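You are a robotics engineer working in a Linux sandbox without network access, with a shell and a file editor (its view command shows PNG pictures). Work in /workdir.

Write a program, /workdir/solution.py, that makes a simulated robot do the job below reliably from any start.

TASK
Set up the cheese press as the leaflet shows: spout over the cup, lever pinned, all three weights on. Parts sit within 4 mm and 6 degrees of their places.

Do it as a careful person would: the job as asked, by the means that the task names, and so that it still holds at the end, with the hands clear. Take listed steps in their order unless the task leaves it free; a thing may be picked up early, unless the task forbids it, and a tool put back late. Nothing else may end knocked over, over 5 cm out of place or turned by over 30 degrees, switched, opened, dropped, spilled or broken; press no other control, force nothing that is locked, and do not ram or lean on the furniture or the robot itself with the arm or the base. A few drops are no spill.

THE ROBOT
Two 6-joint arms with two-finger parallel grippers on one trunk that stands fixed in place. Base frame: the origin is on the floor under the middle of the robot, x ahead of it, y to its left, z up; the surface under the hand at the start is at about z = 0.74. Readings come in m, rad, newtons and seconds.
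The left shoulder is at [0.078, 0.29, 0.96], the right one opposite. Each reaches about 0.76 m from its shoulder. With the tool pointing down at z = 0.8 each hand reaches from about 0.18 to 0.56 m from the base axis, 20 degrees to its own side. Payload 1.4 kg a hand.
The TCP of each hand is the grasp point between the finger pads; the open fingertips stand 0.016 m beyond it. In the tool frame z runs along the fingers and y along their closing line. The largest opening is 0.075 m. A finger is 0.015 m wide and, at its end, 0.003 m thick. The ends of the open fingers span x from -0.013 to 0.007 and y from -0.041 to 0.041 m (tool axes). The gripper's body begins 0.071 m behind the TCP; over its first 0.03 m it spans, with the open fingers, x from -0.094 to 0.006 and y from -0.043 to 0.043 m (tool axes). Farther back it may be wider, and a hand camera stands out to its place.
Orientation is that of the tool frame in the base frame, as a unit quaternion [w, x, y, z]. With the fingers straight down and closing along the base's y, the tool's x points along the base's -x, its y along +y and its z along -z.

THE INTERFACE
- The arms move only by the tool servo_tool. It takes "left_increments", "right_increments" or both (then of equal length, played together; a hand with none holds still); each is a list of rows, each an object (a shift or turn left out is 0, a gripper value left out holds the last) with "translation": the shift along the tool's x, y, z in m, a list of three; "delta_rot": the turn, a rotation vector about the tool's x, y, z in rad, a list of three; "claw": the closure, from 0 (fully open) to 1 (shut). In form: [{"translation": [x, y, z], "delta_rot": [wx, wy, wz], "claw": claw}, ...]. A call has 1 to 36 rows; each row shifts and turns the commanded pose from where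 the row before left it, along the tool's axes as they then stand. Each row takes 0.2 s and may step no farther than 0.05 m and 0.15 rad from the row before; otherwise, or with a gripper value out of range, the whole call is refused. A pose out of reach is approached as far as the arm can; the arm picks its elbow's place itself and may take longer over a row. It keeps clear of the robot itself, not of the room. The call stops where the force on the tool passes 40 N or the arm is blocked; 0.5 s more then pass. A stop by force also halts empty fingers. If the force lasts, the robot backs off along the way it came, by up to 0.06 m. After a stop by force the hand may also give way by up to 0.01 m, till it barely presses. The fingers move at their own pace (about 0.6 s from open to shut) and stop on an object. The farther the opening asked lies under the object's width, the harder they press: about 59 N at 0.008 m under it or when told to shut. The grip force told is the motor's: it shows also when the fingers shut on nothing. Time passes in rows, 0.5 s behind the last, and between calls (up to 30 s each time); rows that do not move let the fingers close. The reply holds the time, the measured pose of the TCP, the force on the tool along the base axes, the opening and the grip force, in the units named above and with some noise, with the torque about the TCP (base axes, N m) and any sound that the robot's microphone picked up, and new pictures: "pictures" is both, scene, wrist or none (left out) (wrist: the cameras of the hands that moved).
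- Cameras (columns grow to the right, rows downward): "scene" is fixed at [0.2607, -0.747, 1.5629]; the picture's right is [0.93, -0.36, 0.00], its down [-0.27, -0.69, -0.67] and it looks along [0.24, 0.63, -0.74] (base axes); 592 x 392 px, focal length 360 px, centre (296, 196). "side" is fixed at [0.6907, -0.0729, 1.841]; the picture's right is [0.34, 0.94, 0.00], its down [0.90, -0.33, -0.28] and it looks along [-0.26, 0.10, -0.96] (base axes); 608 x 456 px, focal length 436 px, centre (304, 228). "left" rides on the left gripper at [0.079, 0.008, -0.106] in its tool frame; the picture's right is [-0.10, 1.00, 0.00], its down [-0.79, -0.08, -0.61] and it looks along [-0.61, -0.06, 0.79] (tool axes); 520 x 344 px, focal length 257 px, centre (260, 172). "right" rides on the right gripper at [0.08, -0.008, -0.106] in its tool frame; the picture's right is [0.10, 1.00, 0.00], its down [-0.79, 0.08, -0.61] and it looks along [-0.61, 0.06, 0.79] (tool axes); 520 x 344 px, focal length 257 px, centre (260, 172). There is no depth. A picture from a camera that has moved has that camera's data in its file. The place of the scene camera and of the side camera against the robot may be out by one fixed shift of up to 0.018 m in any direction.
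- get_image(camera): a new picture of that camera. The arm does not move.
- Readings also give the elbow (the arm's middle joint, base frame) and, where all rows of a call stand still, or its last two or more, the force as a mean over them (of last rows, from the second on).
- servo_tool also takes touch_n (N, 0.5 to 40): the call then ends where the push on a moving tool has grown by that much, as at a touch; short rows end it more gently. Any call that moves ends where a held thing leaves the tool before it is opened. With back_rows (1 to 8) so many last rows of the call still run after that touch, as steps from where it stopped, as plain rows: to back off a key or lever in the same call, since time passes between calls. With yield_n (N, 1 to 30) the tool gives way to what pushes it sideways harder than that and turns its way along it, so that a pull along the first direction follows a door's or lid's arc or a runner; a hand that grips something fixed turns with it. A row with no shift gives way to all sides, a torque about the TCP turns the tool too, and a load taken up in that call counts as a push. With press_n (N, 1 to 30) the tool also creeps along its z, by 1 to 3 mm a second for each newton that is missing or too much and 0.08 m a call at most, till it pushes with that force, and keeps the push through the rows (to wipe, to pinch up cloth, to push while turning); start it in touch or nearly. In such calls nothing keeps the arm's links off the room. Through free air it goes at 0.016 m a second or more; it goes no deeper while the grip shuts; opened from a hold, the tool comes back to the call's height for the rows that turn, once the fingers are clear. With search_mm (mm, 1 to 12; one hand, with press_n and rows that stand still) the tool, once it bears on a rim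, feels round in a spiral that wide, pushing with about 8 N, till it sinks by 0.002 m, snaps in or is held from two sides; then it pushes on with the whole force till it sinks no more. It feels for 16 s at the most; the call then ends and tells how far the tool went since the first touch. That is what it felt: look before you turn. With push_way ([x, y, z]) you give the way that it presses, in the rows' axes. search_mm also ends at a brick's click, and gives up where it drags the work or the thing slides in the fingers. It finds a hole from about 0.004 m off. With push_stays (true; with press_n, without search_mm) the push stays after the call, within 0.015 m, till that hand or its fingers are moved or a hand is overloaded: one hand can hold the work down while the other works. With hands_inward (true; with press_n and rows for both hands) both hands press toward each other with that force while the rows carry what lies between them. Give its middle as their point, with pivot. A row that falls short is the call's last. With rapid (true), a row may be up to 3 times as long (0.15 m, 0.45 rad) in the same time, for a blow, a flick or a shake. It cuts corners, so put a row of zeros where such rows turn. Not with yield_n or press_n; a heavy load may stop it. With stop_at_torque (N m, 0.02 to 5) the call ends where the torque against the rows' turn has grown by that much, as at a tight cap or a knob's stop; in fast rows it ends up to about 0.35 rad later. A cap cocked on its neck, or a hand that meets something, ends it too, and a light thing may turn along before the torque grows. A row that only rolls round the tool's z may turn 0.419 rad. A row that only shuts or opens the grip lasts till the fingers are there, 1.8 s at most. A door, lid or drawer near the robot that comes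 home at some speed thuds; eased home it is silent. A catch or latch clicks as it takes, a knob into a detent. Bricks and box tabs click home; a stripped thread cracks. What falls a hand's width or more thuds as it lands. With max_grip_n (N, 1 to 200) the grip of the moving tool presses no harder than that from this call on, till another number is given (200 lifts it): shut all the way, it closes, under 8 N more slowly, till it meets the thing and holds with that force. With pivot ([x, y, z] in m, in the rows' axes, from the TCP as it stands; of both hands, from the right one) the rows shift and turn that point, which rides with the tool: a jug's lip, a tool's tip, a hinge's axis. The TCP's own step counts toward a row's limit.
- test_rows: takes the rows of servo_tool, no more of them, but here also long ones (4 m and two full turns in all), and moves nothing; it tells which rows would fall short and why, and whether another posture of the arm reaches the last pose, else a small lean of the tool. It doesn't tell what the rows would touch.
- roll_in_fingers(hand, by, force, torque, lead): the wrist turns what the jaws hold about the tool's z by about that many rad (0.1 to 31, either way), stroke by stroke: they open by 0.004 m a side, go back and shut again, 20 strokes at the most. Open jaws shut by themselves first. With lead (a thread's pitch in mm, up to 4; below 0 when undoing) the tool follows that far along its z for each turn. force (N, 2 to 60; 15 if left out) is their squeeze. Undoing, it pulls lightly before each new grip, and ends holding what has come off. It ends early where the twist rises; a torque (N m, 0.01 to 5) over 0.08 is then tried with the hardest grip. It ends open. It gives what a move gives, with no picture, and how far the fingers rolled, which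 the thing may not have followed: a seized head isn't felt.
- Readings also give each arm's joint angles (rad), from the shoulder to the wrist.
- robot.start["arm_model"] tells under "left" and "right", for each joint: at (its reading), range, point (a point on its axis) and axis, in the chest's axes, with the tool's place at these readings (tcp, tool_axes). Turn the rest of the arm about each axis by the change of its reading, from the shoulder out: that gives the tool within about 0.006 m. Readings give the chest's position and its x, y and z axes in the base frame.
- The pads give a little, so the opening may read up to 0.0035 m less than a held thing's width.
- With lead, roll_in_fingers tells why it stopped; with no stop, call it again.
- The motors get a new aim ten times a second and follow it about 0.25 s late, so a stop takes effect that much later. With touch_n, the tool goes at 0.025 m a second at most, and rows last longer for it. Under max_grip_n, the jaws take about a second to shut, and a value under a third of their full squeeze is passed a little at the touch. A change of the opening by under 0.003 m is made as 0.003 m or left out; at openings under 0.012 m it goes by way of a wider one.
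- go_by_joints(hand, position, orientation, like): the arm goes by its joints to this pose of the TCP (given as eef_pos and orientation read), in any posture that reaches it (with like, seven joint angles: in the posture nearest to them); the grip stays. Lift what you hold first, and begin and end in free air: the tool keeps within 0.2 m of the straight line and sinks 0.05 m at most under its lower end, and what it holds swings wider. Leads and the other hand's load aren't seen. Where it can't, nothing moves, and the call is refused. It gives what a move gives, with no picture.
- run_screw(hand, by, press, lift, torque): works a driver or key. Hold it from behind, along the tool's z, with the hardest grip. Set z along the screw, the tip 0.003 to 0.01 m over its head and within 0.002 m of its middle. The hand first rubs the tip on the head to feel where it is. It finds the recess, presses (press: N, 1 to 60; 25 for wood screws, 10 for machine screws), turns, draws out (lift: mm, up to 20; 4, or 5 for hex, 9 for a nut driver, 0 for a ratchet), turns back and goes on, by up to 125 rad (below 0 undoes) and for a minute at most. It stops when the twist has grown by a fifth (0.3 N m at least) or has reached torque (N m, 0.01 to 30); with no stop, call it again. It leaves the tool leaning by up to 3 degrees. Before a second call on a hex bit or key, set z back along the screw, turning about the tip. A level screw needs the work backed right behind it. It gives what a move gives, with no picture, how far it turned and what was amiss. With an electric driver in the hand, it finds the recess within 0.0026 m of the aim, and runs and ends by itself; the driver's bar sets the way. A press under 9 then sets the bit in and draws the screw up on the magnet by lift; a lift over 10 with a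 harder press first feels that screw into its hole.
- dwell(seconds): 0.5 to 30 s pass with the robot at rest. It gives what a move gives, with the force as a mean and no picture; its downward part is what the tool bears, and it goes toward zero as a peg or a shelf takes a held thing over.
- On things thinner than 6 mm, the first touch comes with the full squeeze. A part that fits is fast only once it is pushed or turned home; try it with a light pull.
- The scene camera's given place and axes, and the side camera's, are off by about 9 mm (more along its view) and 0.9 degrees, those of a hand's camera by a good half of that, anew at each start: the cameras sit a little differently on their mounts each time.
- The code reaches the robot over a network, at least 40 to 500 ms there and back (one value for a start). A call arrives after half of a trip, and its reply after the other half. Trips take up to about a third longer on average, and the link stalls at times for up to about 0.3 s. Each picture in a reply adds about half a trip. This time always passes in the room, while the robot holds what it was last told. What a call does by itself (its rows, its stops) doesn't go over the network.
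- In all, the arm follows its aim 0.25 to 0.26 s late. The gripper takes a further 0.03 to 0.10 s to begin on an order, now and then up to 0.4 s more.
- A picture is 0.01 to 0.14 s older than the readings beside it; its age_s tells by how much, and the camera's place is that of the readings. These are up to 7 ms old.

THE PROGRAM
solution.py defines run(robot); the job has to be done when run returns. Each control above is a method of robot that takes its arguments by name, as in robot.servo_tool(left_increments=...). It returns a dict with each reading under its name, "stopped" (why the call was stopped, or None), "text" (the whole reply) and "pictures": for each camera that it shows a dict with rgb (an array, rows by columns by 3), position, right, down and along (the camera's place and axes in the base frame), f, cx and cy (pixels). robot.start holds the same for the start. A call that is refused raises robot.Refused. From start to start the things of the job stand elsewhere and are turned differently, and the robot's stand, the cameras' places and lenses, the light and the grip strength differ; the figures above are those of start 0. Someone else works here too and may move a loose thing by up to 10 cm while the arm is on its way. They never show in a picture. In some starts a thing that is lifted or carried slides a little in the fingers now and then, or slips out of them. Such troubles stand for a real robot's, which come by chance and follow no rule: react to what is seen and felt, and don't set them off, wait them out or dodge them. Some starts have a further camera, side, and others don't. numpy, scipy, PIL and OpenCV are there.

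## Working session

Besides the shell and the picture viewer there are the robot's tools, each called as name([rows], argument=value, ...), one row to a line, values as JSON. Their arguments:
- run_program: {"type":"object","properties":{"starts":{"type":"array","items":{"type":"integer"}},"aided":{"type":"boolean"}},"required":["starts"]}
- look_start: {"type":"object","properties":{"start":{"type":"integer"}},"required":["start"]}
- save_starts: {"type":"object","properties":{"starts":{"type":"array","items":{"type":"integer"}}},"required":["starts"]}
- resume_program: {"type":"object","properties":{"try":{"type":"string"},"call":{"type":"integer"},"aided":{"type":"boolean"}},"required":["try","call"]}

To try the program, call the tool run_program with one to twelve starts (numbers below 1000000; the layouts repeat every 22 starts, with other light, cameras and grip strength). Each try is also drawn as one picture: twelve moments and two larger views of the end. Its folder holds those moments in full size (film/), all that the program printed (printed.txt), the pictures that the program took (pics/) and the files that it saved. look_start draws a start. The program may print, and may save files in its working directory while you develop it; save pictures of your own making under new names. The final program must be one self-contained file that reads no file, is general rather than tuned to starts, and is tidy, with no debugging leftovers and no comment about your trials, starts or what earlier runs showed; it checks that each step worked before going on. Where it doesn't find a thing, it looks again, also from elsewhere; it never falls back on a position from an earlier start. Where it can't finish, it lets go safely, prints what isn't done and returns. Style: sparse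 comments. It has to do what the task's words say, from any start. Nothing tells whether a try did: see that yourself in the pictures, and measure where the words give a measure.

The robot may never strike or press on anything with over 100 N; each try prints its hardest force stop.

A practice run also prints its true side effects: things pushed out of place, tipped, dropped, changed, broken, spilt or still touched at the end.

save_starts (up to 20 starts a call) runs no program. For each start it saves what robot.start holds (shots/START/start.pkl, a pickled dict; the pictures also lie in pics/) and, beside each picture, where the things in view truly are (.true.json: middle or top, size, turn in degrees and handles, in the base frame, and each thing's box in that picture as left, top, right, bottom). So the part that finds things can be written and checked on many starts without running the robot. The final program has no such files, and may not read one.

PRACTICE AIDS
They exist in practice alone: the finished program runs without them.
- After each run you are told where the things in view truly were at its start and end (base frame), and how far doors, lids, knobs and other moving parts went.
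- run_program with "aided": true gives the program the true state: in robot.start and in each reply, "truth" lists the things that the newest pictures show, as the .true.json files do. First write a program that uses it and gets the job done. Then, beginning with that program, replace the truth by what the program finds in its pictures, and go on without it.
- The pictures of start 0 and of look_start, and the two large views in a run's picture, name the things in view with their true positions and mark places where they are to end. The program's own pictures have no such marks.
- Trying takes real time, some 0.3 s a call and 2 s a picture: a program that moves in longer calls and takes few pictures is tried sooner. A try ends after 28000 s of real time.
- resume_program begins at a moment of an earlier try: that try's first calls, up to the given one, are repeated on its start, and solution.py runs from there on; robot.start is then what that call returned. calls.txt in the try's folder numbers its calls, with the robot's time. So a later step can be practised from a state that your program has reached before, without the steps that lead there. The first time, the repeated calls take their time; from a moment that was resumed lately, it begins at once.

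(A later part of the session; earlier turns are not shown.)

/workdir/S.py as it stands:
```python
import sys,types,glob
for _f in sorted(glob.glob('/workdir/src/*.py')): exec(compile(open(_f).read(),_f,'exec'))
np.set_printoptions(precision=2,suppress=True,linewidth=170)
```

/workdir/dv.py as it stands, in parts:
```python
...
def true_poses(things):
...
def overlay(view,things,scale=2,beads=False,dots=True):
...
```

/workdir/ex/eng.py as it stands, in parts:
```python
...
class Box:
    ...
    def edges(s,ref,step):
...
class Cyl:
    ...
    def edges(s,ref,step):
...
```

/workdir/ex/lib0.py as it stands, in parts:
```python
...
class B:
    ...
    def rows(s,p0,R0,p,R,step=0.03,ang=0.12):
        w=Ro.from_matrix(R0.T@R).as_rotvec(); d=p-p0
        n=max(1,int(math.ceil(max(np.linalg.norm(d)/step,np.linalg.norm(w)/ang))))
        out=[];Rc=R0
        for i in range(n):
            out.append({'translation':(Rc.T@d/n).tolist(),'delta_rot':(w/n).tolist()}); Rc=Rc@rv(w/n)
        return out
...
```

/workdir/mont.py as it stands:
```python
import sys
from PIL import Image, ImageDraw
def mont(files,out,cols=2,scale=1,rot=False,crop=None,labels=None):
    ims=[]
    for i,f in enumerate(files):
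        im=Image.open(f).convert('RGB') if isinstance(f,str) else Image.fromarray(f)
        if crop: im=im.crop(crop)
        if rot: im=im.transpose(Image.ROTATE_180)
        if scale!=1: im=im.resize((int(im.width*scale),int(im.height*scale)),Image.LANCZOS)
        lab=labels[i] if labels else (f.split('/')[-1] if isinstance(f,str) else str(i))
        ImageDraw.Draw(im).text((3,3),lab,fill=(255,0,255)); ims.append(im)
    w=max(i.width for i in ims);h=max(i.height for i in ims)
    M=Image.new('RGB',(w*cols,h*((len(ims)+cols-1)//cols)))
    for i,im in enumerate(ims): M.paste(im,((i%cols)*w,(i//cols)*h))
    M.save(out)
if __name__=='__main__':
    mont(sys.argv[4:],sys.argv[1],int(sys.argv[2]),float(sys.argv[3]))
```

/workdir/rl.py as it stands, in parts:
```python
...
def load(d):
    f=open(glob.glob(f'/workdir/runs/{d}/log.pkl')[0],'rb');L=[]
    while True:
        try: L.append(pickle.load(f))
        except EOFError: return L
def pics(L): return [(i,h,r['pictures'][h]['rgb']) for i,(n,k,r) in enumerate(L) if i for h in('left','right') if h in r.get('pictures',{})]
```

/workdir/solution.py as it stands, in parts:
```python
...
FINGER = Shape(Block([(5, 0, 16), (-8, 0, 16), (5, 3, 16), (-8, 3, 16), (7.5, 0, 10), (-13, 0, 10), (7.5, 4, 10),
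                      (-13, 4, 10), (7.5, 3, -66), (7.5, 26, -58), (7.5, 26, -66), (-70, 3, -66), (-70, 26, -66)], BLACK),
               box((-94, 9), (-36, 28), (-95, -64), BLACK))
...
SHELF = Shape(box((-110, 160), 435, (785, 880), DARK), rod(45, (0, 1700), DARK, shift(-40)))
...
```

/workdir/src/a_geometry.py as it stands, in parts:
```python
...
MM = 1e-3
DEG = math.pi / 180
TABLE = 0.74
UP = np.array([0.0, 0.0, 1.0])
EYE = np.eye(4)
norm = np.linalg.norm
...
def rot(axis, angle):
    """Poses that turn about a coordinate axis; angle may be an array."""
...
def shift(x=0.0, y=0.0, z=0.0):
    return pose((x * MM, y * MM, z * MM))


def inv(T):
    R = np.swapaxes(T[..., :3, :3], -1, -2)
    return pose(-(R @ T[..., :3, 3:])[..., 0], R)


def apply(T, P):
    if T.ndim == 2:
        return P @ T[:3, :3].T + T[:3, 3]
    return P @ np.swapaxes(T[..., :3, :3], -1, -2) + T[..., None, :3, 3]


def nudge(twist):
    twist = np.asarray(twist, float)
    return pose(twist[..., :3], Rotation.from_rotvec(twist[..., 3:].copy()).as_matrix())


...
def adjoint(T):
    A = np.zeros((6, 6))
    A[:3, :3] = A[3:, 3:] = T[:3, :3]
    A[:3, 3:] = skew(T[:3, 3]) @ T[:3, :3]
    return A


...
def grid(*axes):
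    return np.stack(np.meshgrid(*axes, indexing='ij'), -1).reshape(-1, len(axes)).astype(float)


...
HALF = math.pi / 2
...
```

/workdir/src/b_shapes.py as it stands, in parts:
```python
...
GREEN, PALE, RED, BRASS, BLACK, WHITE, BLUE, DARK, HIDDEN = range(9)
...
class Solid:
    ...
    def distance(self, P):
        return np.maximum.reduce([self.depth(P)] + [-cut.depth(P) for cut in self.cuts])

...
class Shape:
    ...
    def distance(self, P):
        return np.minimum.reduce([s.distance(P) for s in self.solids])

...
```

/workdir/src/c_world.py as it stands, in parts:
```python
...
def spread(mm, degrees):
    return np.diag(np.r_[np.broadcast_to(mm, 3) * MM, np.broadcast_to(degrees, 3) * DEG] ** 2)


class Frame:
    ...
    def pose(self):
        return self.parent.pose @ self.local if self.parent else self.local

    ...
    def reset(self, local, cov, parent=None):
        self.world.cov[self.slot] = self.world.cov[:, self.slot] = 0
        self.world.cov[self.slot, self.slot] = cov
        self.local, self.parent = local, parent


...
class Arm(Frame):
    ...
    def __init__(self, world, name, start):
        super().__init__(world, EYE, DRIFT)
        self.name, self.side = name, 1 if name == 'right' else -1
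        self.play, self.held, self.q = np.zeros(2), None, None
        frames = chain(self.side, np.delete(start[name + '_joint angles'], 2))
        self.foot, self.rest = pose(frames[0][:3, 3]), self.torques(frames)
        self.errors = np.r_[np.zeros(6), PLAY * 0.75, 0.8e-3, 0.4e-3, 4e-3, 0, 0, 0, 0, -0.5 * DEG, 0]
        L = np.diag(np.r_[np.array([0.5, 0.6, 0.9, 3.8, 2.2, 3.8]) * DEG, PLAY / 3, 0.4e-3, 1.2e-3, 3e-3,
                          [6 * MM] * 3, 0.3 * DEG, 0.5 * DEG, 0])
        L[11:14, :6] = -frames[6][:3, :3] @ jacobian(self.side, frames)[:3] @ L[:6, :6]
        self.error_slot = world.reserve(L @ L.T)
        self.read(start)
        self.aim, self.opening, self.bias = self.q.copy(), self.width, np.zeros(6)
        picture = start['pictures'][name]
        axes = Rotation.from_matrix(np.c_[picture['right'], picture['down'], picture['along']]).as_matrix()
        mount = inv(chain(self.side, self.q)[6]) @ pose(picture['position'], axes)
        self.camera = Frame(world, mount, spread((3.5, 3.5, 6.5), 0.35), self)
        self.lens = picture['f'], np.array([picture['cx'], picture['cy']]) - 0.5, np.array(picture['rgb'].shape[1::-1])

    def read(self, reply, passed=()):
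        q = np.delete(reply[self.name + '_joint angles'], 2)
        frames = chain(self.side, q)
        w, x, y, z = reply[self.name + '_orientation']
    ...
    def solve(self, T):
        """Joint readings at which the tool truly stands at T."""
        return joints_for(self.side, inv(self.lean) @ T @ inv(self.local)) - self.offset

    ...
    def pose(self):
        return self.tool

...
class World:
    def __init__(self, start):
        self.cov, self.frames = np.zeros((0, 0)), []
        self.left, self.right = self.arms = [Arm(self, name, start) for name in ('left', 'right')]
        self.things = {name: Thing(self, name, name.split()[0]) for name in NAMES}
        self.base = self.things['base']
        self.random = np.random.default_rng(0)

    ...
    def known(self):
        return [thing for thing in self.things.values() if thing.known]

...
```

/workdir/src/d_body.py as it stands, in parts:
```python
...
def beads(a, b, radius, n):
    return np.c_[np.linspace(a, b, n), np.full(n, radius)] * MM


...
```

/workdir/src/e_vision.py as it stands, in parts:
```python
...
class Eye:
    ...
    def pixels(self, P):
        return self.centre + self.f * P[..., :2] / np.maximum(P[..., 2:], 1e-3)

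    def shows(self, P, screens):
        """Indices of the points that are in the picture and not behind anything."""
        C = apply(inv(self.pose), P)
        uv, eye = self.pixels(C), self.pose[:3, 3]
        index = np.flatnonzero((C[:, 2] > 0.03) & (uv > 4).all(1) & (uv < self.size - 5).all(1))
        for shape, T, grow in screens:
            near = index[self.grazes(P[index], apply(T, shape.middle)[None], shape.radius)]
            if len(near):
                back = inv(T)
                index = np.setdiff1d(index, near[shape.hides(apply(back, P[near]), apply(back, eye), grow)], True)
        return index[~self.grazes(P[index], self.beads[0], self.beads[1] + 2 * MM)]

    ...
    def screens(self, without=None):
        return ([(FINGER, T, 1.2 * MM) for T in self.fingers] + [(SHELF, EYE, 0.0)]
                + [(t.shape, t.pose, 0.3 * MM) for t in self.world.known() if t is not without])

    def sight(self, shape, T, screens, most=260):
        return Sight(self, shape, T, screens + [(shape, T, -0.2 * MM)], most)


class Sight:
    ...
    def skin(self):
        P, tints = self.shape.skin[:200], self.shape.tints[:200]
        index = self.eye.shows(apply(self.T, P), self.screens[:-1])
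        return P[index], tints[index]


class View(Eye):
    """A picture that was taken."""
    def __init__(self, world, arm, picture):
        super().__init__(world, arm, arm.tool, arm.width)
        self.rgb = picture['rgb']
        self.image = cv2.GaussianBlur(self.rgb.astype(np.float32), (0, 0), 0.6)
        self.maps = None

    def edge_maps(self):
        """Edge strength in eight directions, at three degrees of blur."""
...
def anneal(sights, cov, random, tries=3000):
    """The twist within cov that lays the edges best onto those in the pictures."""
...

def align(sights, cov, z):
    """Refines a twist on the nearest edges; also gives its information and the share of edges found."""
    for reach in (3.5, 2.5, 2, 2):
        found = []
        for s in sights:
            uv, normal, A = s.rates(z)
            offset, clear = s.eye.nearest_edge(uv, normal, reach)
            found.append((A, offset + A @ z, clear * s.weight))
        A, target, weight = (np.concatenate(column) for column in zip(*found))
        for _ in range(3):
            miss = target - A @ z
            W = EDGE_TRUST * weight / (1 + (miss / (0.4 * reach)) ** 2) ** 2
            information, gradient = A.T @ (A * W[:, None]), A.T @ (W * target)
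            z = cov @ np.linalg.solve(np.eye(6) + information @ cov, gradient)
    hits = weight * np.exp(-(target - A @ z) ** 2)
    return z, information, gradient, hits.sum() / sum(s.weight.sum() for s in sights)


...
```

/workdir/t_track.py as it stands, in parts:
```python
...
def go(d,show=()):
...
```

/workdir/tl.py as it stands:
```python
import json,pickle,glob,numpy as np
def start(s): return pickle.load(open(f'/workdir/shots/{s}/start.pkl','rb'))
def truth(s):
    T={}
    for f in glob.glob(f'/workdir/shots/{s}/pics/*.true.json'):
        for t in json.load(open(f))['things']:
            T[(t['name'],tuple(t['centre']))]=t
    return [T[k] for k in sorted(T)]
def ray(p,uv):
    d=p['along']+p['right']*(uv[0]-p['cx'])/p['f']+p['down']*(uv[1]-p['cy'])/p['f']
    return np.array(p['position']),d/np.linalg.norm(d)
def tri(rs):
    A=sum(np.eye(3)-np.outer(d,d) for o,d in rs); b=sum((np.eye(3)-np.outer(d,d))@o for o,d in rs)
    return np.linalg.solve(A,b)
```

View /workdir/v/a.png

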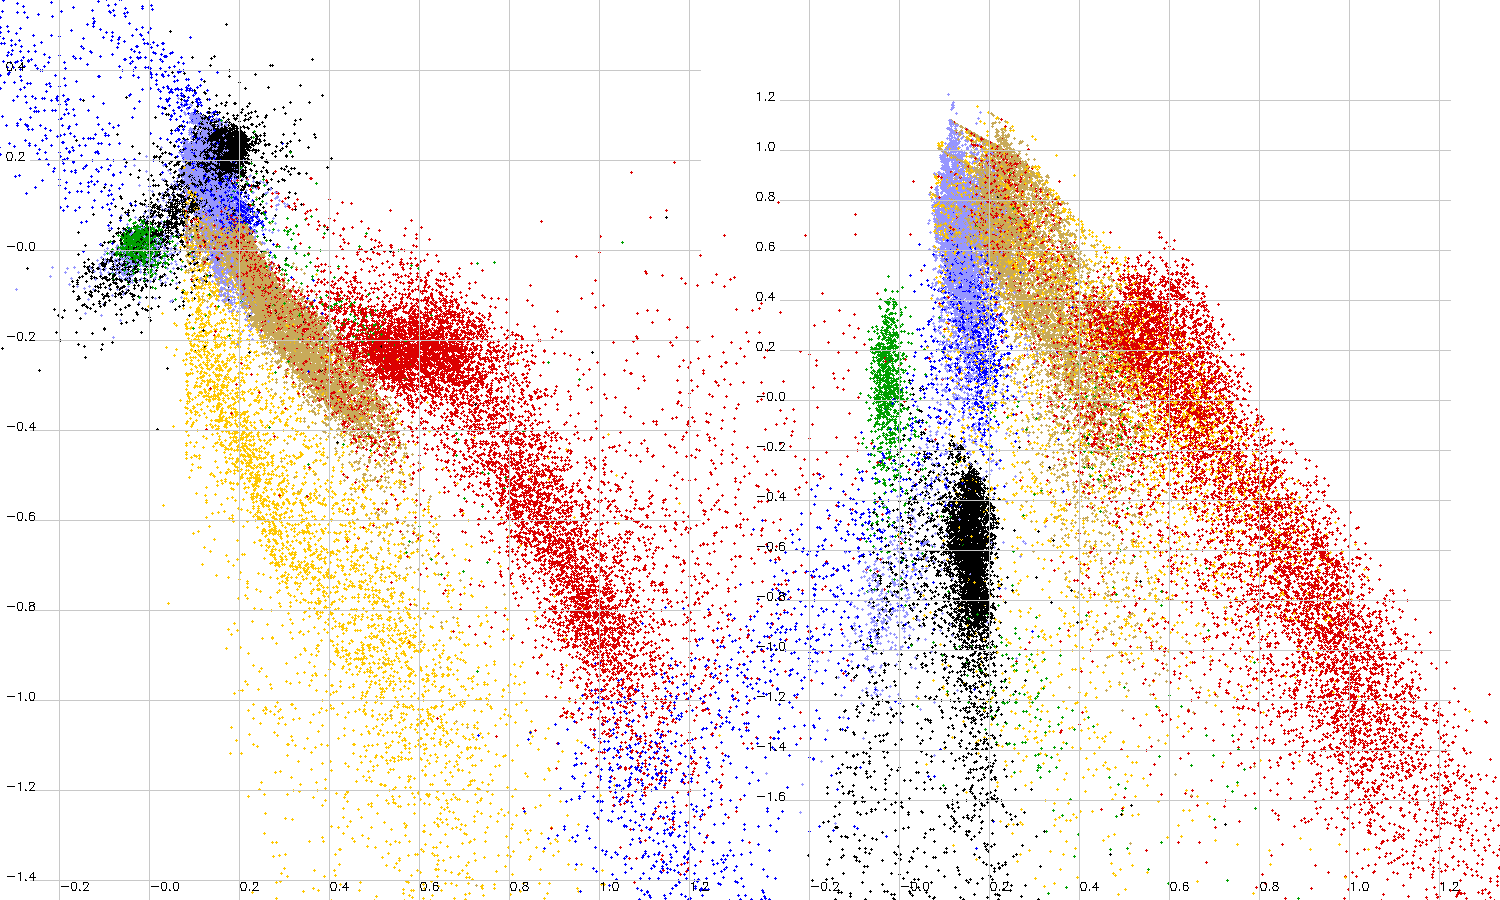

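```bash
cd /workdir && python - <<'EOF'
p='src/e_vision.py';s=open(p).read()
s=s.replace('''        self.maps = None

''','''        self.maps = self.painted = None

    def labels(self):
        """The tint of each pixel, judged against the table's."""
        if self.painted is None:
            r, g, b = np.moveaxis(np.log(self.image + 4) - self.arm.table, -1, 0)
            red, blue = r - g, b - g
            grey, wood = (blue > 0.07) & (red < 0.32), (red > 0.6) | (red > 0.44) & (blue + 1.1 * red > 0.34)
            self.painted = np.select(
                [(red < 0.09) & (np.abs(blue + 0.03) < 0.15) & (g < 0.6), blue - red > 0.3, grey & (g < -0.12), grey,
                 blue + 1.1 * red < 0.05, (red > 0.32) & (g < -0.3), wood],
                [GREEN, BLUE, BLACK, WHITE, BRASS, DARK, RED], PALE).astype(np.uint8)
        return self.painted

''',1)
open(p,'w').write(s)
p='src/c_world.py';s=open(p).read()
s=s.replace('''np.array(picture['rgb'].shape[1::-1])
''','''np.array(picture['rgb'].shape[1::-1])
        logs = np.log(cv2.blur(picture['rgb'], (7, 7))[::4, ::4].reshape(-1, 3) + 4.0)
        green = logs[:, 1] - np.maximum(logs[:, 0], logs[:, 2] + 0.1)
        self.table = np.median(logs[green > np.percentile(green, 85)], 0).astype(np.float32)
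''')
open(p,'w').write(s)
EOF
cat >> dv.py <<'EOF'

PAL=np.array([(0,130,0),(230,200,130),(230,40,20),(255,230,0),(0,0,0),(255,255,255),(0,0,255),(110,50,30),(130,130,130)],np.uint8)
EOF
python - <<'EOF'
from dv import *
import tl,os
A=[]
for s in sorted(int(d) for d in os.listdir('/workdir/shots')):
    w=World(tl.start(s));A+=[(*(a.table[[0,2]]-a.table[1]),np.exp(a.table[1])) for a in w.arms]
A=np.array(A);print(A.min(0),A.max(0),A.std(0))
ims=[]
for s,i in((2,8),(2,26),(16,9),(16,28),(4,10),(18,30)):
    L=load(f'006_start{s}');w=World(L[0][2]);n,h,rgb=[p for p in pics(L) if p[0]>=i][0];v=View(w,getattr(w,h),{'rgb':rgb})
    ims+=[rgb[::-1,::-1].copy(),PAL[v.labels()][::-1,::-1].copy()]
mont(ims,'v/a.png',4,.8)
EOF
```

```text
[-0.22 -0.27 75.  ] [  0.02  -0.13 160.  ] [ 0.04  0.03 20.58]
```

View /workdir/v/a.png

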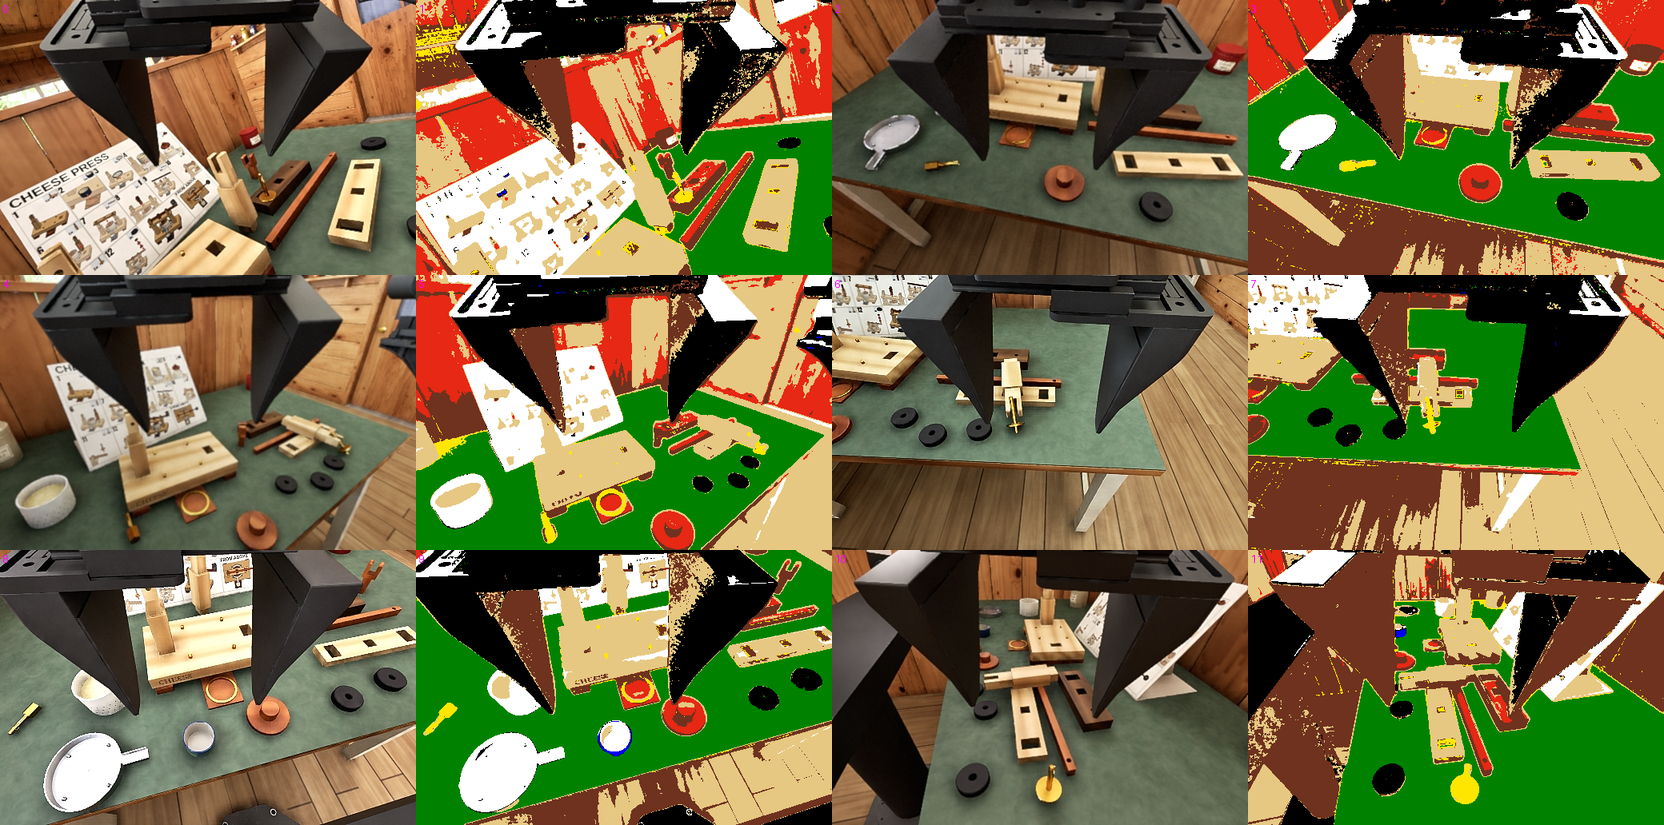

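```bash
cd /workdir && cat > src/f_search.py <<'EOF'


# ----------------------------------------------------------- finding things

LIKENESS = np.array([
    # green pale red brass black white blue dark hidden
    [1, 0, 0, 0, 0, 0, 0, 0, 0],
    [-2.5, 1, -0.1, 0.3, -0.4, 0.2, -0.4, 0.2, 0],
    [-2.5, 0, 1, 0, -0.3, -0.4, -0.4, 0.8, 0],
    [-1.2, 0.1, 0, 1.3, -0.3, -0.2, -0.4, 0.2, 0],
    [-2.5, -0.3, -0.4, -0.4, 1, 0, 0, -0.1, 0],
    [-2.5, 0.5, -0.4, -0.2, 0.1, 1, -0.4, -0.2, 0],
    [-2.5, 0.1, -0.4, -0.4, 0.2, 0.6, 1.6, -0.3, 0],
    [-2.5, -0.1, 0.7, -0.1, 0.2, -0.4, -0.4, 1, 0],
    [1, 1, 1, 1, 1, 1, 1, 1, 0]], np.float32)
LOOKALIKES = {'lever': [shift(z=10) @ rot(2, a) @ rot(0, b) @ shift(z=-10) for a, b in grid((0, math.pi), (0, HALF))],
              'post': [shift(z=z) @ rot(0, a) @ rot(2, b) for z, a in ((0, 0), (182, math.pi)) for b in (0, HALF)],
              'plunger': [EYE, rot(2, HALF)], 'rack': [EYE, rot(2, math.pi)]}


def on_table(P):
    return (P[..., 0] > 0.15) & (P[..., 0] < 0.98) & (np.abs(P[..., 1]) < 0.72)


def resting_poses(shape):
    """The ways in which a shape can lie on a flat top."""
    points = shape.edges[:, 0]
    hull, poses = ConvexHull(points), []
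    for corners, (*normal, offset) in zip(points[hull.simplices], hull.equations):
        shares = np.linalg.lstsq((corners - shape.centre).T, normal, rcond=None)[0]
        if shares.min() > -1e-6 and all(T[2, :3] @ normal > -0.99 for T in poses):
            poses.append(pose(-offset * UP, Rotation.align_vectors([-UP], [normal])[0].as_matrix()))
    return np.array(poses)


class Clues:
    """The colours in some pictures that neither the robot nor the known things account for."""

    def __init__(self, views, thing):
        self.views, self.shape, self.random = views, thing.shape, thing.world.random
        self.tints, self.rays = sorted(set(thing.shape.tints)), []
        main = np.bincount(thing.shape.tints).argmax()
        self.maps = [self.paint(view, thing, main) for view in views]
        self.rays = np.concatenate(self.rays)

    def paint(self, view, thing, main):
        labels = view.labels()[::2, ::2].copy()
        for shape, T, _ in view.screens(thing):
            for solid in shape.solids:
                C = apply(inv(view.pose) @ T, solid.rows[:, 0])
                uv = view.pixels(C[C[:, 2] > 0.02]) / 2
                if len(uv) > 2:
                    cover = cv2.fillConvexPoly(np.zeros_like(labels), cv2.convexHull(uv.round().astype(np.int32)), 1)
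                    alike = (LIKENESS[solid.tint] > 0.1) | (shape in (FINGER, SHELF))
                    labels[(cv2.dilate(cover, None) > 0) & alike[labels]] = HIDDEN
        C = apply(inv(view.pose), view.beads[0])
        for (u, v), r in zip(view.pixels(C[C[:, 2] > 0.05]) / 2, (view.f * view.beads[1] / C[:, 2])[C[:, 2] > 0.05]):
            cv2.circle(labels, (int(u), int(v)), int(0.6 * r), HIDDEN, -1)
        uv = 2 * np.argwhere(LIKENESS[main][labels] > 0.75)[:, ::-1]
        D = np.c_[(uv - view.centre) / view.f, np.ones(len(uv))] @ view.pose[:3, :3].T
        self.rays.append(np.stack(np.broadcast_arrays(view.pose[:3, 3], D), 1)[D[:, 2] < -0.1])
        maps = cv2.GaussianBlur(LIKENESS[[GREEN, HIDDEN] + self.tints].T[labels], (0, 0), 0.7)
        return np.pad(maps, ((1, 1), (1, 1), (0, 0)))

    def merit(self, T, n=40):
        """How well the colours fit each of the poses."""
        P = apply(T, np.r_[self.shape.skin[:n], self.shape.halo[:n]]).astype(np.float32)
        layer = 2 + np.searchsorted(self.tints, self.shape.tints[:n])
        total, seen, free = 0, 1.0, P[:, n:, 2] < TABLE
        for view, maps in zip(self.views, self.maps):
            C = apply(inv(view.pose).astype(np.float32), P)
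            u, v = np.moveaxis(np.clip(view.pixels(C) / 2 + 1.5, 0, view.size // 2 + 1).astype(int), -1, 0)
            total = total + maps[v[:, :n], u[:, :n], layer].mean(1)
            seen = seen + maps[v[:, :n], u[:, :n], 1].mean(1)
            free = np.maximum(free, maps[v[:, n:], u[:, n:], 0])
        sunk = (P[:, :n, 2] < TABLE - 2 * MM).mean(1)
        return total / seen * (1 + 1 / len(self.views)) + 0.6 * free.mean(1) - 3 * sunk

    def guesses(self, attitudes, free, near):
        """Poses with the given attitudes, or with any, that fit the colours."""
        n, random = 40000, self.random
        if not len(self.rays):
            return []
        T = rot(2, random.uniform(0, 2 * math.pi, n)) @ attitudes[random.integers(len(attitudes), size=n)]
        if free:
            T = nudge(np.c_[np.zeros((n, 3)), random.normal(0, 0.35, (n, 3))]) @ T
            T[:, 2, 3] += random.uniform(0, 0.07, n) - apply(T, self.shape.skin[:20])[..., 2].min(1)
        T[:, 2, 3] += TABLE
        point = apply(T, self.shape.skin[random.integers(len(self.shape.skin), size=n), None])[:, 0]
        eye, D = np.moveaxis(self.rays[random.integers(len(self.rays), size=n)], 1, 0)
        T[:, :3, 3] += eye + D * ((point[:, 2] - eye[:, 2]) / D[:, 2])[:, None] - point
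        middle = apply(T, self.shape.middle[None])[:, 0]
        use = on_table(middle) & (near is None or norm(middle - near, axis=1) < 0.25)
        cell = np.unique(np.round(middle[use] / 0.04), axis=0, return_inverse=True, return_counts=True)
        T = T[use][np.argsort(random.random(use.sum()) * cell[2][cell[1].ravel()] ** 0.7)[:5000 if free else 2500]]
        if not len(T):
            return []
        merit = self.merit(T, 14)
        axes = np.array([1, 1, free] + [1.2 / self.shape.radius * a for a in (free, free, 1)])
        for size, keep in ((10, 60), (7, 40), (5, 25), (3, 20), (2, 15), (1.3, 12))[:6] + ((3, 8), (2, 8)) * free:
            T = T[np.argsort(-merit)[:keep]]
            twists = random.standard_normal((500 // keep, len(T), 6)) * axes * size * MM
            twists[0] = 0
            about = pose(apply(T, self.shape.middle[None])[:, 0])
            T = about @ nudge(twists.reshape(-1, 6)).reshape(-1, len(T), 4, 4) @ inv(about) @ T
            merit = self.merit(T.reshape(-1, 4, 4)).reshape(T.shape[:2])
            T, merit = T[merit.argmax(0), np.arange(T.shape[1])], merit.max(0)
        best = []
        for i in np.argsort(-merit):
            marks = apply(T[i], self.shape.skin[:30])
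            if all(np.abs(self.shape.distance(apply(inv(B), marks))).max() > 6 * MM for B in best):
                best.append(T[i])
        return best[:3]


def about_middle(shape, T, cov):
    """A covariance along the room's axes at the shape's middle, as one of its own twist."""
    A = adjoint(inv(T) @ pose(apply(T, shape.middle)))
    return A @ cov @ A.T


def fit(views, thing, T, cov, most=200):
    """Lays a thing's edges onto those in several pictures; gives the pose and the share of edges found."""
    for doubt in (cov, cov / 4):
        sights = [v.sight(thing.shape, T, v.screens(thing), most) for v in views]
        sights = [s for s in sorted(sights, key=lambda s: -s.weight.sum())[:4] if s.weight.sum() > 25]
        if not sights:
            return T, 0.0
        views, doubt = [s.eye for s in sights], about_middle(thing.shape, T, doubt)
        z = align(sights, doubt, anneal(sights, doubt, thing.world.random, 1500))[0]
        T = T @ nudge(z)
    slip = about_middle(thing.shape, T, spread(1.3, 0.4))
    shares = [align([s], slip, z, z)[3] for s in sights]
    return T, np.average(shares, weights=[s.weight.sum() ** 0.5 for s in sights])


def find(views, thing, near=None, roughly=False):
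    """Looks for a thing in pictures, anywhere on the table; tells whether it was found."""
    shape, clues, found = thing.shape, Clues(views, thing), []
    lying = shape.radius < 0.15 or thing.kind == 'lever'
    rests = resting_poses(shape)
    stages = [(shift(z=-shape.low[2] / MM)[None], 0), (rests, 0), (rests, 1)]
    for stage, (attitudes, free) in enumerate(stages if lying else stages[:1]):
        turn = min(10, 0.35 / shape.radius)
        cov = spread((4, 4, 4 if free else 0.7), (turn if free else 0.3,) * 2 + (turn,))
        for T in clues.guesses(attitudes, free, near):
            T, share = fit(views, thing, T, spread(14, 4) if roughly else cov)
            found.append((share + 0.5 * clues.merit(T[None], 150)[0] - 0.04 * stage, share, T, cov))
        if found and max(f[0] for f in found) > 1.3:
            break
    merit, share, T, cov = max(found, key=lambda f: f[0], default=(0, 0, EYE, 0))
    thing.debug = [(round(f[0], 2), round(f[1], 2)) for f in found]
    if merit < 0.85 or share < 0.4:
        return False
    if thing.kind in LOOKALIKES:
        T = max((fit(views, thing, T @ S, cov / 9, 900) for S in LOOKALIKES[thing.kind]), key=lambda f: f[1])[0]
    thing.reset(T, about_middle(shape, T, cov / 2))
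    thing.known = True
    return True
EOF
python - <<'EOF'
p='/workdir/src/e_vision.py';s=open(p).read()
s=s.replace("def align(sights, cov, z):","def align(sights, cov, z, mean=np.zeros(6)):")
s=s.replace("z = cov @ np.linalg.solve(np.eye(6) + information @ cov, gradient)","z = mean + cov @ np.linalg.solve(np.eye(6) + information @ cov, gradient - information @ mean)")
open(p,'w').write(s)
EOF
cat > t_find.py <<'EOF'
from t_track import *
def perr(t,T):
    P=apply(t.pose,t.shape.probes);return np.abs(t.shape.distance(apply(inv(T),P))).max()*1e3
for s in map(int,sys.argv[1:]):
    w,V=go(f'006_start{s}');tp=true_poses(load(f'006_start{s}')[-1][2]['truth']);n=len(V)-15
    V=V[n-9:n]+V[-9:]
    V=[V[i] for i in (0,1,2,4,6,8,9,10,11,13,15,17)]
    for t in w.things.values(): t.known=False
    for k in ['base','leaflet','bar','mold','pan','post','follower','lever','rack','cup','weight 1','weight 2','weight 3','plunger','pin','spindle']:
        t=w.things[k];t0=time.time();ok=find(V,t)
        e=min([perr(t,T) for kk,(T,tl) in tp.items() if kk.split()[0]==t.kind],default=-1)
        print(f'{k:9}',ok,'%.1fs'%(time.time()-t0),'err %.1f'%e,'tilt %.0f'%(np.arccos(t.pose[2,2])/DEG),' '.join('%.2f/%.2f'%d for d in t.debug))
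    mont([overlay(V[i],w.known()) for i in (2,5,8,11)],f'v/f{s}.png',2,.75)
EOF
python t_find.py 4 16 2>&1 | grep -v mount
```

```text
time 2.921687602996826
base      True 1.0s err 3.1 tilt 0 1.30/0.86 0.45/0.19 0.52/0.21
leaflet   False 0.7s err -1.0 tilt 0 0.57/0.20 0.65/0.28 0.64/0.27
bar       False 1.6s err 3.6 tilt 0 0.69/0.26 0.74/0.26 0.71/0.25 0.67/0.25 0.64/0.22 0.77/0.30 0.84/0.47 0.52/0.24 0.81/0.43
mold      True 1.6s err 301.4 tilt 90 0.83/0.31 0.83/0.31 0.80/0.26 0.94/0.47 0.80/0.31 0.80/0.32 0.71/0.30 0.64/0.31 0.84/0.43
pan       False 1.8s err 1.4 tilt 0 0.79/0.29 0.79/0.29 0.81/0.32 0.74/0.29 0.71/0.26 0.73/0.31 0.78/0.40 0.31/0.35 0.65/0.39
post      True 1.9s err 3.3 tilt 0 1.16/0.67 1.22/0.73 0.98/0.51 0.68/0.24 0.71/0.27 0.59/0.18 0.52/0.24 0.62/0.33 0.71/0.30
follower  True 0.6s err 3.5 tilt 0 1.40/0.81 1.38/0.81 0.72/0.18
lever     False 1.5s err 3.2 tilt 0 0.69/0.25 0.69/0.26 0.68/0.24 0.78/0.37 0.55/0.13 0.80/0.40 0.19/0.45 0.24/0.38 0.41/0.09
rack      True 1.1s err -1.0 tilt 1 0.63/0.13 0.71/0.19 0.65/0.15 1.40/0.85 0.85/0.37 0.54/0.11
cup       True 1.3s err 2.5 tilt 0 1.08/0.59 1.04/0.59 0.79/0.37 0.68/0.32 0.64/0.38 1.00/0.60 0.66/0.35
weight 1  True 0.4s err 3.4 tilt 0 1.43/0.93 1.41/0.93
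weight 2  True 0.4s err 3.3 tilt 0 1.42/0.93 1.40/0.93 1.36/0.94
weight 3  True 0.4s err 3.3 tilt 0 1.36/0.94 1.36/0.94
plunger   True 0.6s err 3.9 tilt 0 1.35/0.80 0.95/0.46 0.97/0.47
pin       True 0.5s err 3.3 tilt 0 1.50/0.75 1.48/0.72 1.07/0.42
spindle   True 0.8s err 28.9 tilt 105 0.80/0.33 1.38/0.71 1.06/0.47 1.00/0.40
time 2.4696707725524902
base      True 0.9s err 3.5 tilt 0 1.24/0.79 0.50/0.22 0.55/0.22
leaflet   False 0.5s err -1.0 tilt 0 0.57/0.23 0.70/0.35 0.57/0.23
bar       True 1.6s err 3.2 tilt 0 1.27/0.71 1.27/0.71 1.27/0.71 1.23/0.71 0.65/0.25 0.75/0.37 0.53/0.15 0.66/0.29 0.63/0.28
mold      True 0.6s err 3.7 tilt 0 1.34/0.76 0.77/0.24 0.79/0.25
pan       True 1.7s err 22.1 tilt 2 0.78/0.22 0.80/0.22 0.79/0.21 0.72/0.19 0.74/0.22 0.76/0.21 0.72/0.24 0.65/0.22 0.87/0.49
post      False 1.4s err 740.0 tilt 0 0.55/0.15 0.65/0.24 0.51/0.10 0.60/0.26 0.68/0.25 0.54/0.21 0.72/0.31 0.65/0.27 0.59/0.19
follower  True 0.5s err 3.2 tilt 0 1.42/0.80 0.75/0.26 0.69/0.21
lever     True 1.7s err 5.0 tilt 180 0.61/0.15 0.59/0.10 0.62/0.14 0.58/0.12 0.94/0.48 0.58/0.11 0.35/0.04 0.51/0.10 0.43/0.03
rack      False 1.5s err -1.0 tilt 0 0.75/0.24 0.74/0.24 0.70/0.24 0.70/0.29 0.70/0.24 0.72/0.30 0.51/0.28 0.09/0.21 0.72/0.40
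cup       True 1.3s err 2.5 tilt 0 1.13/0.57 1.08/0.57 0.85/0.40 0.74/0.30 1.10/0.61 0.70/0.35 0.70/0.36
weight 1  True 0.5s err 3.4 tilt 0 1.29/0.86 1.31/0.90 1.25/0.86
weight 2  True 1.3s err 3.8 tilt 0 1.29/0.86 1.26/0.86 1.19/0.90 1.21/0.86 1.21/0.86 0.58/0.30 1.22/0.88 1.21/0.88 0.83/0.71
weight 3  True 1.3s err 3.2 tilt 0 1.24/0.90 1.19/0.90 0.49/0.25 1.18/0.90 0.45/0.25 0.41/0.23 0.49/0.44 0.45/0.38 0.62/0.61
plunger   True 0.7s err 3.2 tilt 0 1.41/0.81 1.42/0.81 0.88/0.37
pin       True 0.5s err 3.4 tilt 0 1.54/0.77 1.54/0.76 1.10/0.52
spindle   True 1.4s err 25.3 tilt 50 0.77/0.36 0.73/0.31 0.81/0.38 1.17/0.57 0.81/0.35 0.67/0.30 0.58/0.39 0.84/0.41 0.45/0.06
```

```bash
cd /workdir && python - <<'EOF'
p='/workdir/src/f_search.py';s=open(p).read()
a=s.index('def on_table');b=s.index('def resting_poses')
s=s[:a]+'''class Top:
    """The outline of as much of the table as has been seen."""

    def __init__(self, views, earlier=None):
        P = [earlier.corners] if earlier else [[(0.35, 0), (0.4, 0), (0.35, 0.05)]]
        for view in views:
            green = cv2.erode(np.uint8(view.labels() == GREEN), np.ones((5, 5), np.uint8))
            D = view.rays(4 * np.argwhere(green[::4, ::4]))
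            D = D[D[:, 2] < -0.3]
            P.append(view.pose[:2, 3] + D[:, :2] * (TABLE - view.pose[2, 3]) / D[:, 2:])
        P = np.concatenate(P)
        hull = ConvexHull(P[P[:, 0] > 0.12])
        self.corners, self.sides = hull.points[hull.vertices], hull.equations

    def beyond(self, P):
        return (P[..., :2] @ self.sides[:, :2].T + self.sides[:, 2]).max(-1)


'''+s[b:]
s=s.replace('''        self.tints, self.rays = sorted(set(thing.shape.tints)), []
''','''        self.tints, self.rays, self.top = sorted(set(thing.shape.tints)), [], Top(views, thing.world.top)
''')
s=s.replace('''        uv = 2 * np.argwhere(LIKENESS[main][labels] > 0.75)[:, ::-1]
        D = np.c_[(uv - view.centre) / view.f, np.ones(len(uv))] @ view.pose[:3, :3].T
''','''        D = view.rays(2 * np.argwhere(LIKENESS[main][labels] > 0.75))
''')
s=s.replace('''        sunk = (P[:, :n, 2] < TABLE - 2 * MM).mean(1)
''','''        sunk = (P[:, :n, 2] < TABLE - 2 * MM).mean(1) + 0.3 * (self.top.beyond(P[:, :8]) > 0.02).mean(1)
''')
a=s.index('        use = on_table(middle)');b=s.index("            twists = random.standard_normal")
s=s[:a]+'''        T = T[(self.top.beyond(middle) < 0) & (near is None or norm(middle - near, axis=1) < 0.25)]
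        T = T[self.varied(T, random.random(len(T)), 0.15)[:5000 if free else 2500]]
        if not len(T):
            return []
        merit = self.merit(T, 14)
        axes = np.array([1, 1, free] + [1.2 / self.shape.radius * a for a in (free, free, 1)])
        wide = max(10, self.shape.radius / MM / 5)
        for size in np.geomspace(wide, 1.3, 7 + 4 * free):
            keep = 60 if size > 9 else 30 if size > 4 else 12
            T = T[self.varied(T, merit, 0.03)[:keep]]
'''+s[b:]
s=s.replace('''    def guesses(''','''    def varied(self, T, merit, toll):
        """Orders poses by merit, less a toll for each better one at the same place."""
        cell = np.round(apply(T, self.shape.middle[None])[:, 0, :2] / 0.05) @ [100, 1]
        order = np.lexsort((-merit, cell))
        rank = np.arange(len(T)) - np.searchsorted(cell[order], cell[order])
        return order[np.argsort(toll * rank - merit[order])]

    def guesses(''')
s=s.replace("self.varied(T, random.random(len(T)), 0.15)","self.varied(T, random.random(len(T)), 0.005)").replace("self.varied(T, merit, 0.03)","self.varied(T, merit, 0.06)")
open(p,'w').write(s)
p='/workdir/src/e_vision.py';s=open(p).read()
s=s.replace('''    def shows(self''','''    def rays(self, rows_columns):
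        uv = rows_columns[:, ::-1]
        return np.c_[(uv - self.centre) / self.f, np.ones(len(uv))] @ self.pose[:3, :3].T

    def shows(self''')
open(p,'w').write(s)
p='/workdir/src/c_world.py';s=open(p).read()
s=s.replace("self.random = np.random.default_rng(0)","self.random, self.top = np.random.default_rng(0), None")
open(p,'w').write(s)
p='/workdir/t_find.py';s=open(p).read()
s=s.replace("P=apply(t.pose,t.shape.probes)","P=apply(t.pose,t.shape.edges[:,0])")
open(p,'w').write(s)
EOF
python t_find.py 4 16 2>&1 | grep -v mount
```

```text
time 2.8668596744537354
base      True 0.9s err 0.4 tilt 0 1.30/0.86 1.31/0.87 1.30/0.86
leaflet   False 0.7s err -1.0 tilt 0 0.65/0.31 0.65/0.28 0.66/0.29
bar       True 0.7s err 1.2 tilt 0 1.42/0.88 1.42/0.88 0.67/0.28
mold      True 0.6s err 1.0 tilt 0 0.84/0.31 1.35/0.80 0.84/0.32
pan       False 2.0s err 0.9 tilt 0 0.79/0.24 0.78/0.24 0.82/0.25 0.75/0.23 0.76/0.25 0.78/0.26 0.68/0.27 0.75/0.37 0.67/0.29
post      True 2.1s err 0.4 tilt 0 1.22/0.73 1.22/0.72 0.92/0.45 0.70/0.30 0.77/0.34 0.54/0.22 0.56/0.21 0.62/0.29 0.59/0.26
follower  True 0.6s err 0.5 tilt 0 1.40/0.80 0.72/0.18 0.67/0.15
lever     True 1.0s err 0.7 tilt 1 1.44/0.89 1.10/0.72 0.40/0.15
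rack      True 0.9s err -1.0 tilt 1 1.44/0.85 1.28/0.71 1.44/0.85
cup       True 1.7s err 0.6 tilt 0 1.07/0.59 0.55/0.25 0.67/0.40 1.04/0.59 0.69/0.31 0.68/0.34 0.98/0.59 0.54/0.41 0.68/0.38
weight 1  True 0.5s err 0.5 tilt 0 1.43/0.93 1.40/0.93 1.40/0.93
weight 2  True 0.5s err 0.4 tilt 0 1.41/0.93 1.40/0.93 1.36/0.94
weight 3  True 0.5s err 0.4 tilt 0 1.35/0.94 1.37/0.94 1.36/0.94
plunger   True 0.7s err 1.5 tilt 0 1.35/0.80 0.54/0.22 0.60/0.27
pin       True 0.6s err 2.1 tilt 0 1.52/0.77 1.01/0.40 0.83/0.29
spindle   True 0.9s err 28.9 tilt 105 0.79/0.33 0.45/0.29 1.37/0.71 1.00/0.42 0.99/0.43
time 2.8346445560455322
base      True 1.1s err 1.1 tilt 0 1.25/0.80 1.24/0.80 0.51/0.22
leaflet   False 0.7s err -1.0 tilt 0 0.58/0.25 0.59/0.24 0.64/0.24
bar       True 1.9s err 0.5 tilt 0 1.27/0.71 1.27/0.71 1.29/0.71 1.26/0.72 0.74/0.29 1.24/0.72 0.94/0.49 0.48/0.24 0.69/0.32
mold      True 0.6s err 0.8 tilt 0 1.35/0.76 0.62/0.19 0.77/0.25
pan       False 1.9s err 0.5 tilt 0 0.77/0.20 0.82/0.23 0.82/0.23 0.76/0.22 0.75/0.21 0.74/0.22 0.70/0.30 0.54/0.33 0.63/0.30
post      False 1.8s err 740.0 tilt 0 0.65/0.24 0.54/0.15 0.55/0.15 0.56/0.18 0.69/0.30 0.64/0.26 0.73/0.30 0.63/0.32 0.59/0.19
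follower  True 0.6s err 0.3 tilt 0 1.42/0.80 0.74/0.23 0.76/0.26
lever     True 2.2s err 0.8 tilt 0 1.20/0.71 1.18/0.72 0.50/0.34 1.18/0.73 0.59/0.26 0.38/0.26 0.50/0.36 0.42/0.14 0.63/0.31
rack      True 0.8s err -1.0 tilt 1 1.32/0.81 1.28/0.77 1.30/0.79
cup       True 1.7s err 1.2 tilt 0 1.14/0.57 0.55/0.37 0.65/0.37 0.85/0.41 0.78/0.34 0.72/0.45 0.96/0.49 0.80/0.46 1.09/0.63
weight 1  True 0.5s err 0.5 tilt 0 1.28/0.86 1.31/0.90 1.25/0.86
weight 2  True 1.6s err 0.9 tilt 0 1.29/0.86 1.26/0.86 1.24/0.86 1.24/0.86 0.52/0.30 0.39/0.23 1.21/0.88 1.23/0.88 1.22/0.88
weight 3  True 1.6s err 0.2 tilt 0 1.20/0.90 0.50/0.25 0.46/0.24 1.16/0.90 0.43/0.23 0.43/0.25 1.18/0.89 0.44/0.42 0.44/0.30
plunger   True 0.7s err 0.5 tilt 0 1.38/0.81 1.38/0.81 0.55/0.15
pin       True 0.6s err 1.0 tilt 0 1.54/0.76 1.05/0.48 1.08/0.51
spindle   True 1.8s err 27.5 tilt 49 0.77/0.34 0.78/0.37 0.50/0.11 1.18/0.59 0.85/0.36 0.49/0.05 1.04/0.53 0.88/0.38 0.61/0.34
```

```bash
cd /workdir && python - <<'EOF'
from t_track import *
w,V=go('006_start4');n=15
V=V[n-9:n]+V[-9:];V=[V[i] for i in (0,1,2,4,6,8,9,10,11,13,15,17)]
t=w.things['leaflet'];c=Clues(V,t)
T0=pose((.7293,.0355,.74))@rot(2,-87*DEG)
print(c.top.corners, c.merit(T0[None],150),fit(V,t,T0,spread((4,4,1),(.3,.3,2)))[1])
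G=c.guesses(EYE[None],0,None)
for T in G: print(T[:3,3]*1e3,np.arctan2(T[1,0],T[0,0])/DEG,c.merit(T[None],150))
t.reset(T0,spread(1,1));t.known=True
mont([overlay(V[i],w.known()) for i in (2,4,5,11)],'v/a.png',2,.75)
EOF
```

```text
006_start4 left dq [-0.99 -0.03 -0.59  8.63 -1.37  0.77] t [ 31.87   0.28 -12.78] [ 0.46 -0.2 ] sag [0.91 0.88 8.95] mount [ 76.     1.97 -98.67]
006_start4 right dq [-0.25  0.41  0.51 -0.97 -0.84  2.75] t [-2.02 -2.31  1.56] [-0.25 -0.65] sag [0.54 0.41 4.84] mount [  78.33   -9.61 -104.  ]
time 2.5513579845428467
[[ 0.26  0.38]
 [ 0.26 -0.29]
 [ 0.26 -0.6 ]
 [ 0.26 -0.65]
 [ 0.56 -0.64]
 [ 0.77 -0.64]
 [ 0.94 -0.63]
 [ 0.96 -0.5 ]
 [ 0.96 -0.45]
 [ 0.96  0.35]
 [ 0.96  0.42]
 [ 0.95  0.58]
 [ 0.94  0.63]
 [ 0.91  0.63]
 [ 0.86  0.64]
 [ 0.66  0.64]
 [ 0.38  0.65]
 [ 0.36  0.65]
 [ 0.31  0.64]
 [ 0.26  0.62]
 [ 0.26  0.59]] [0.77] 0.9104321935012875
[860.59   5.04 740.  ] 67.97607601818957 [0.72]
[865.52   5.57 740.  ] 71.52314189806583 [0.72]
[905.95 219.36 740.  ] -165.10985461151589 [0.74]
```

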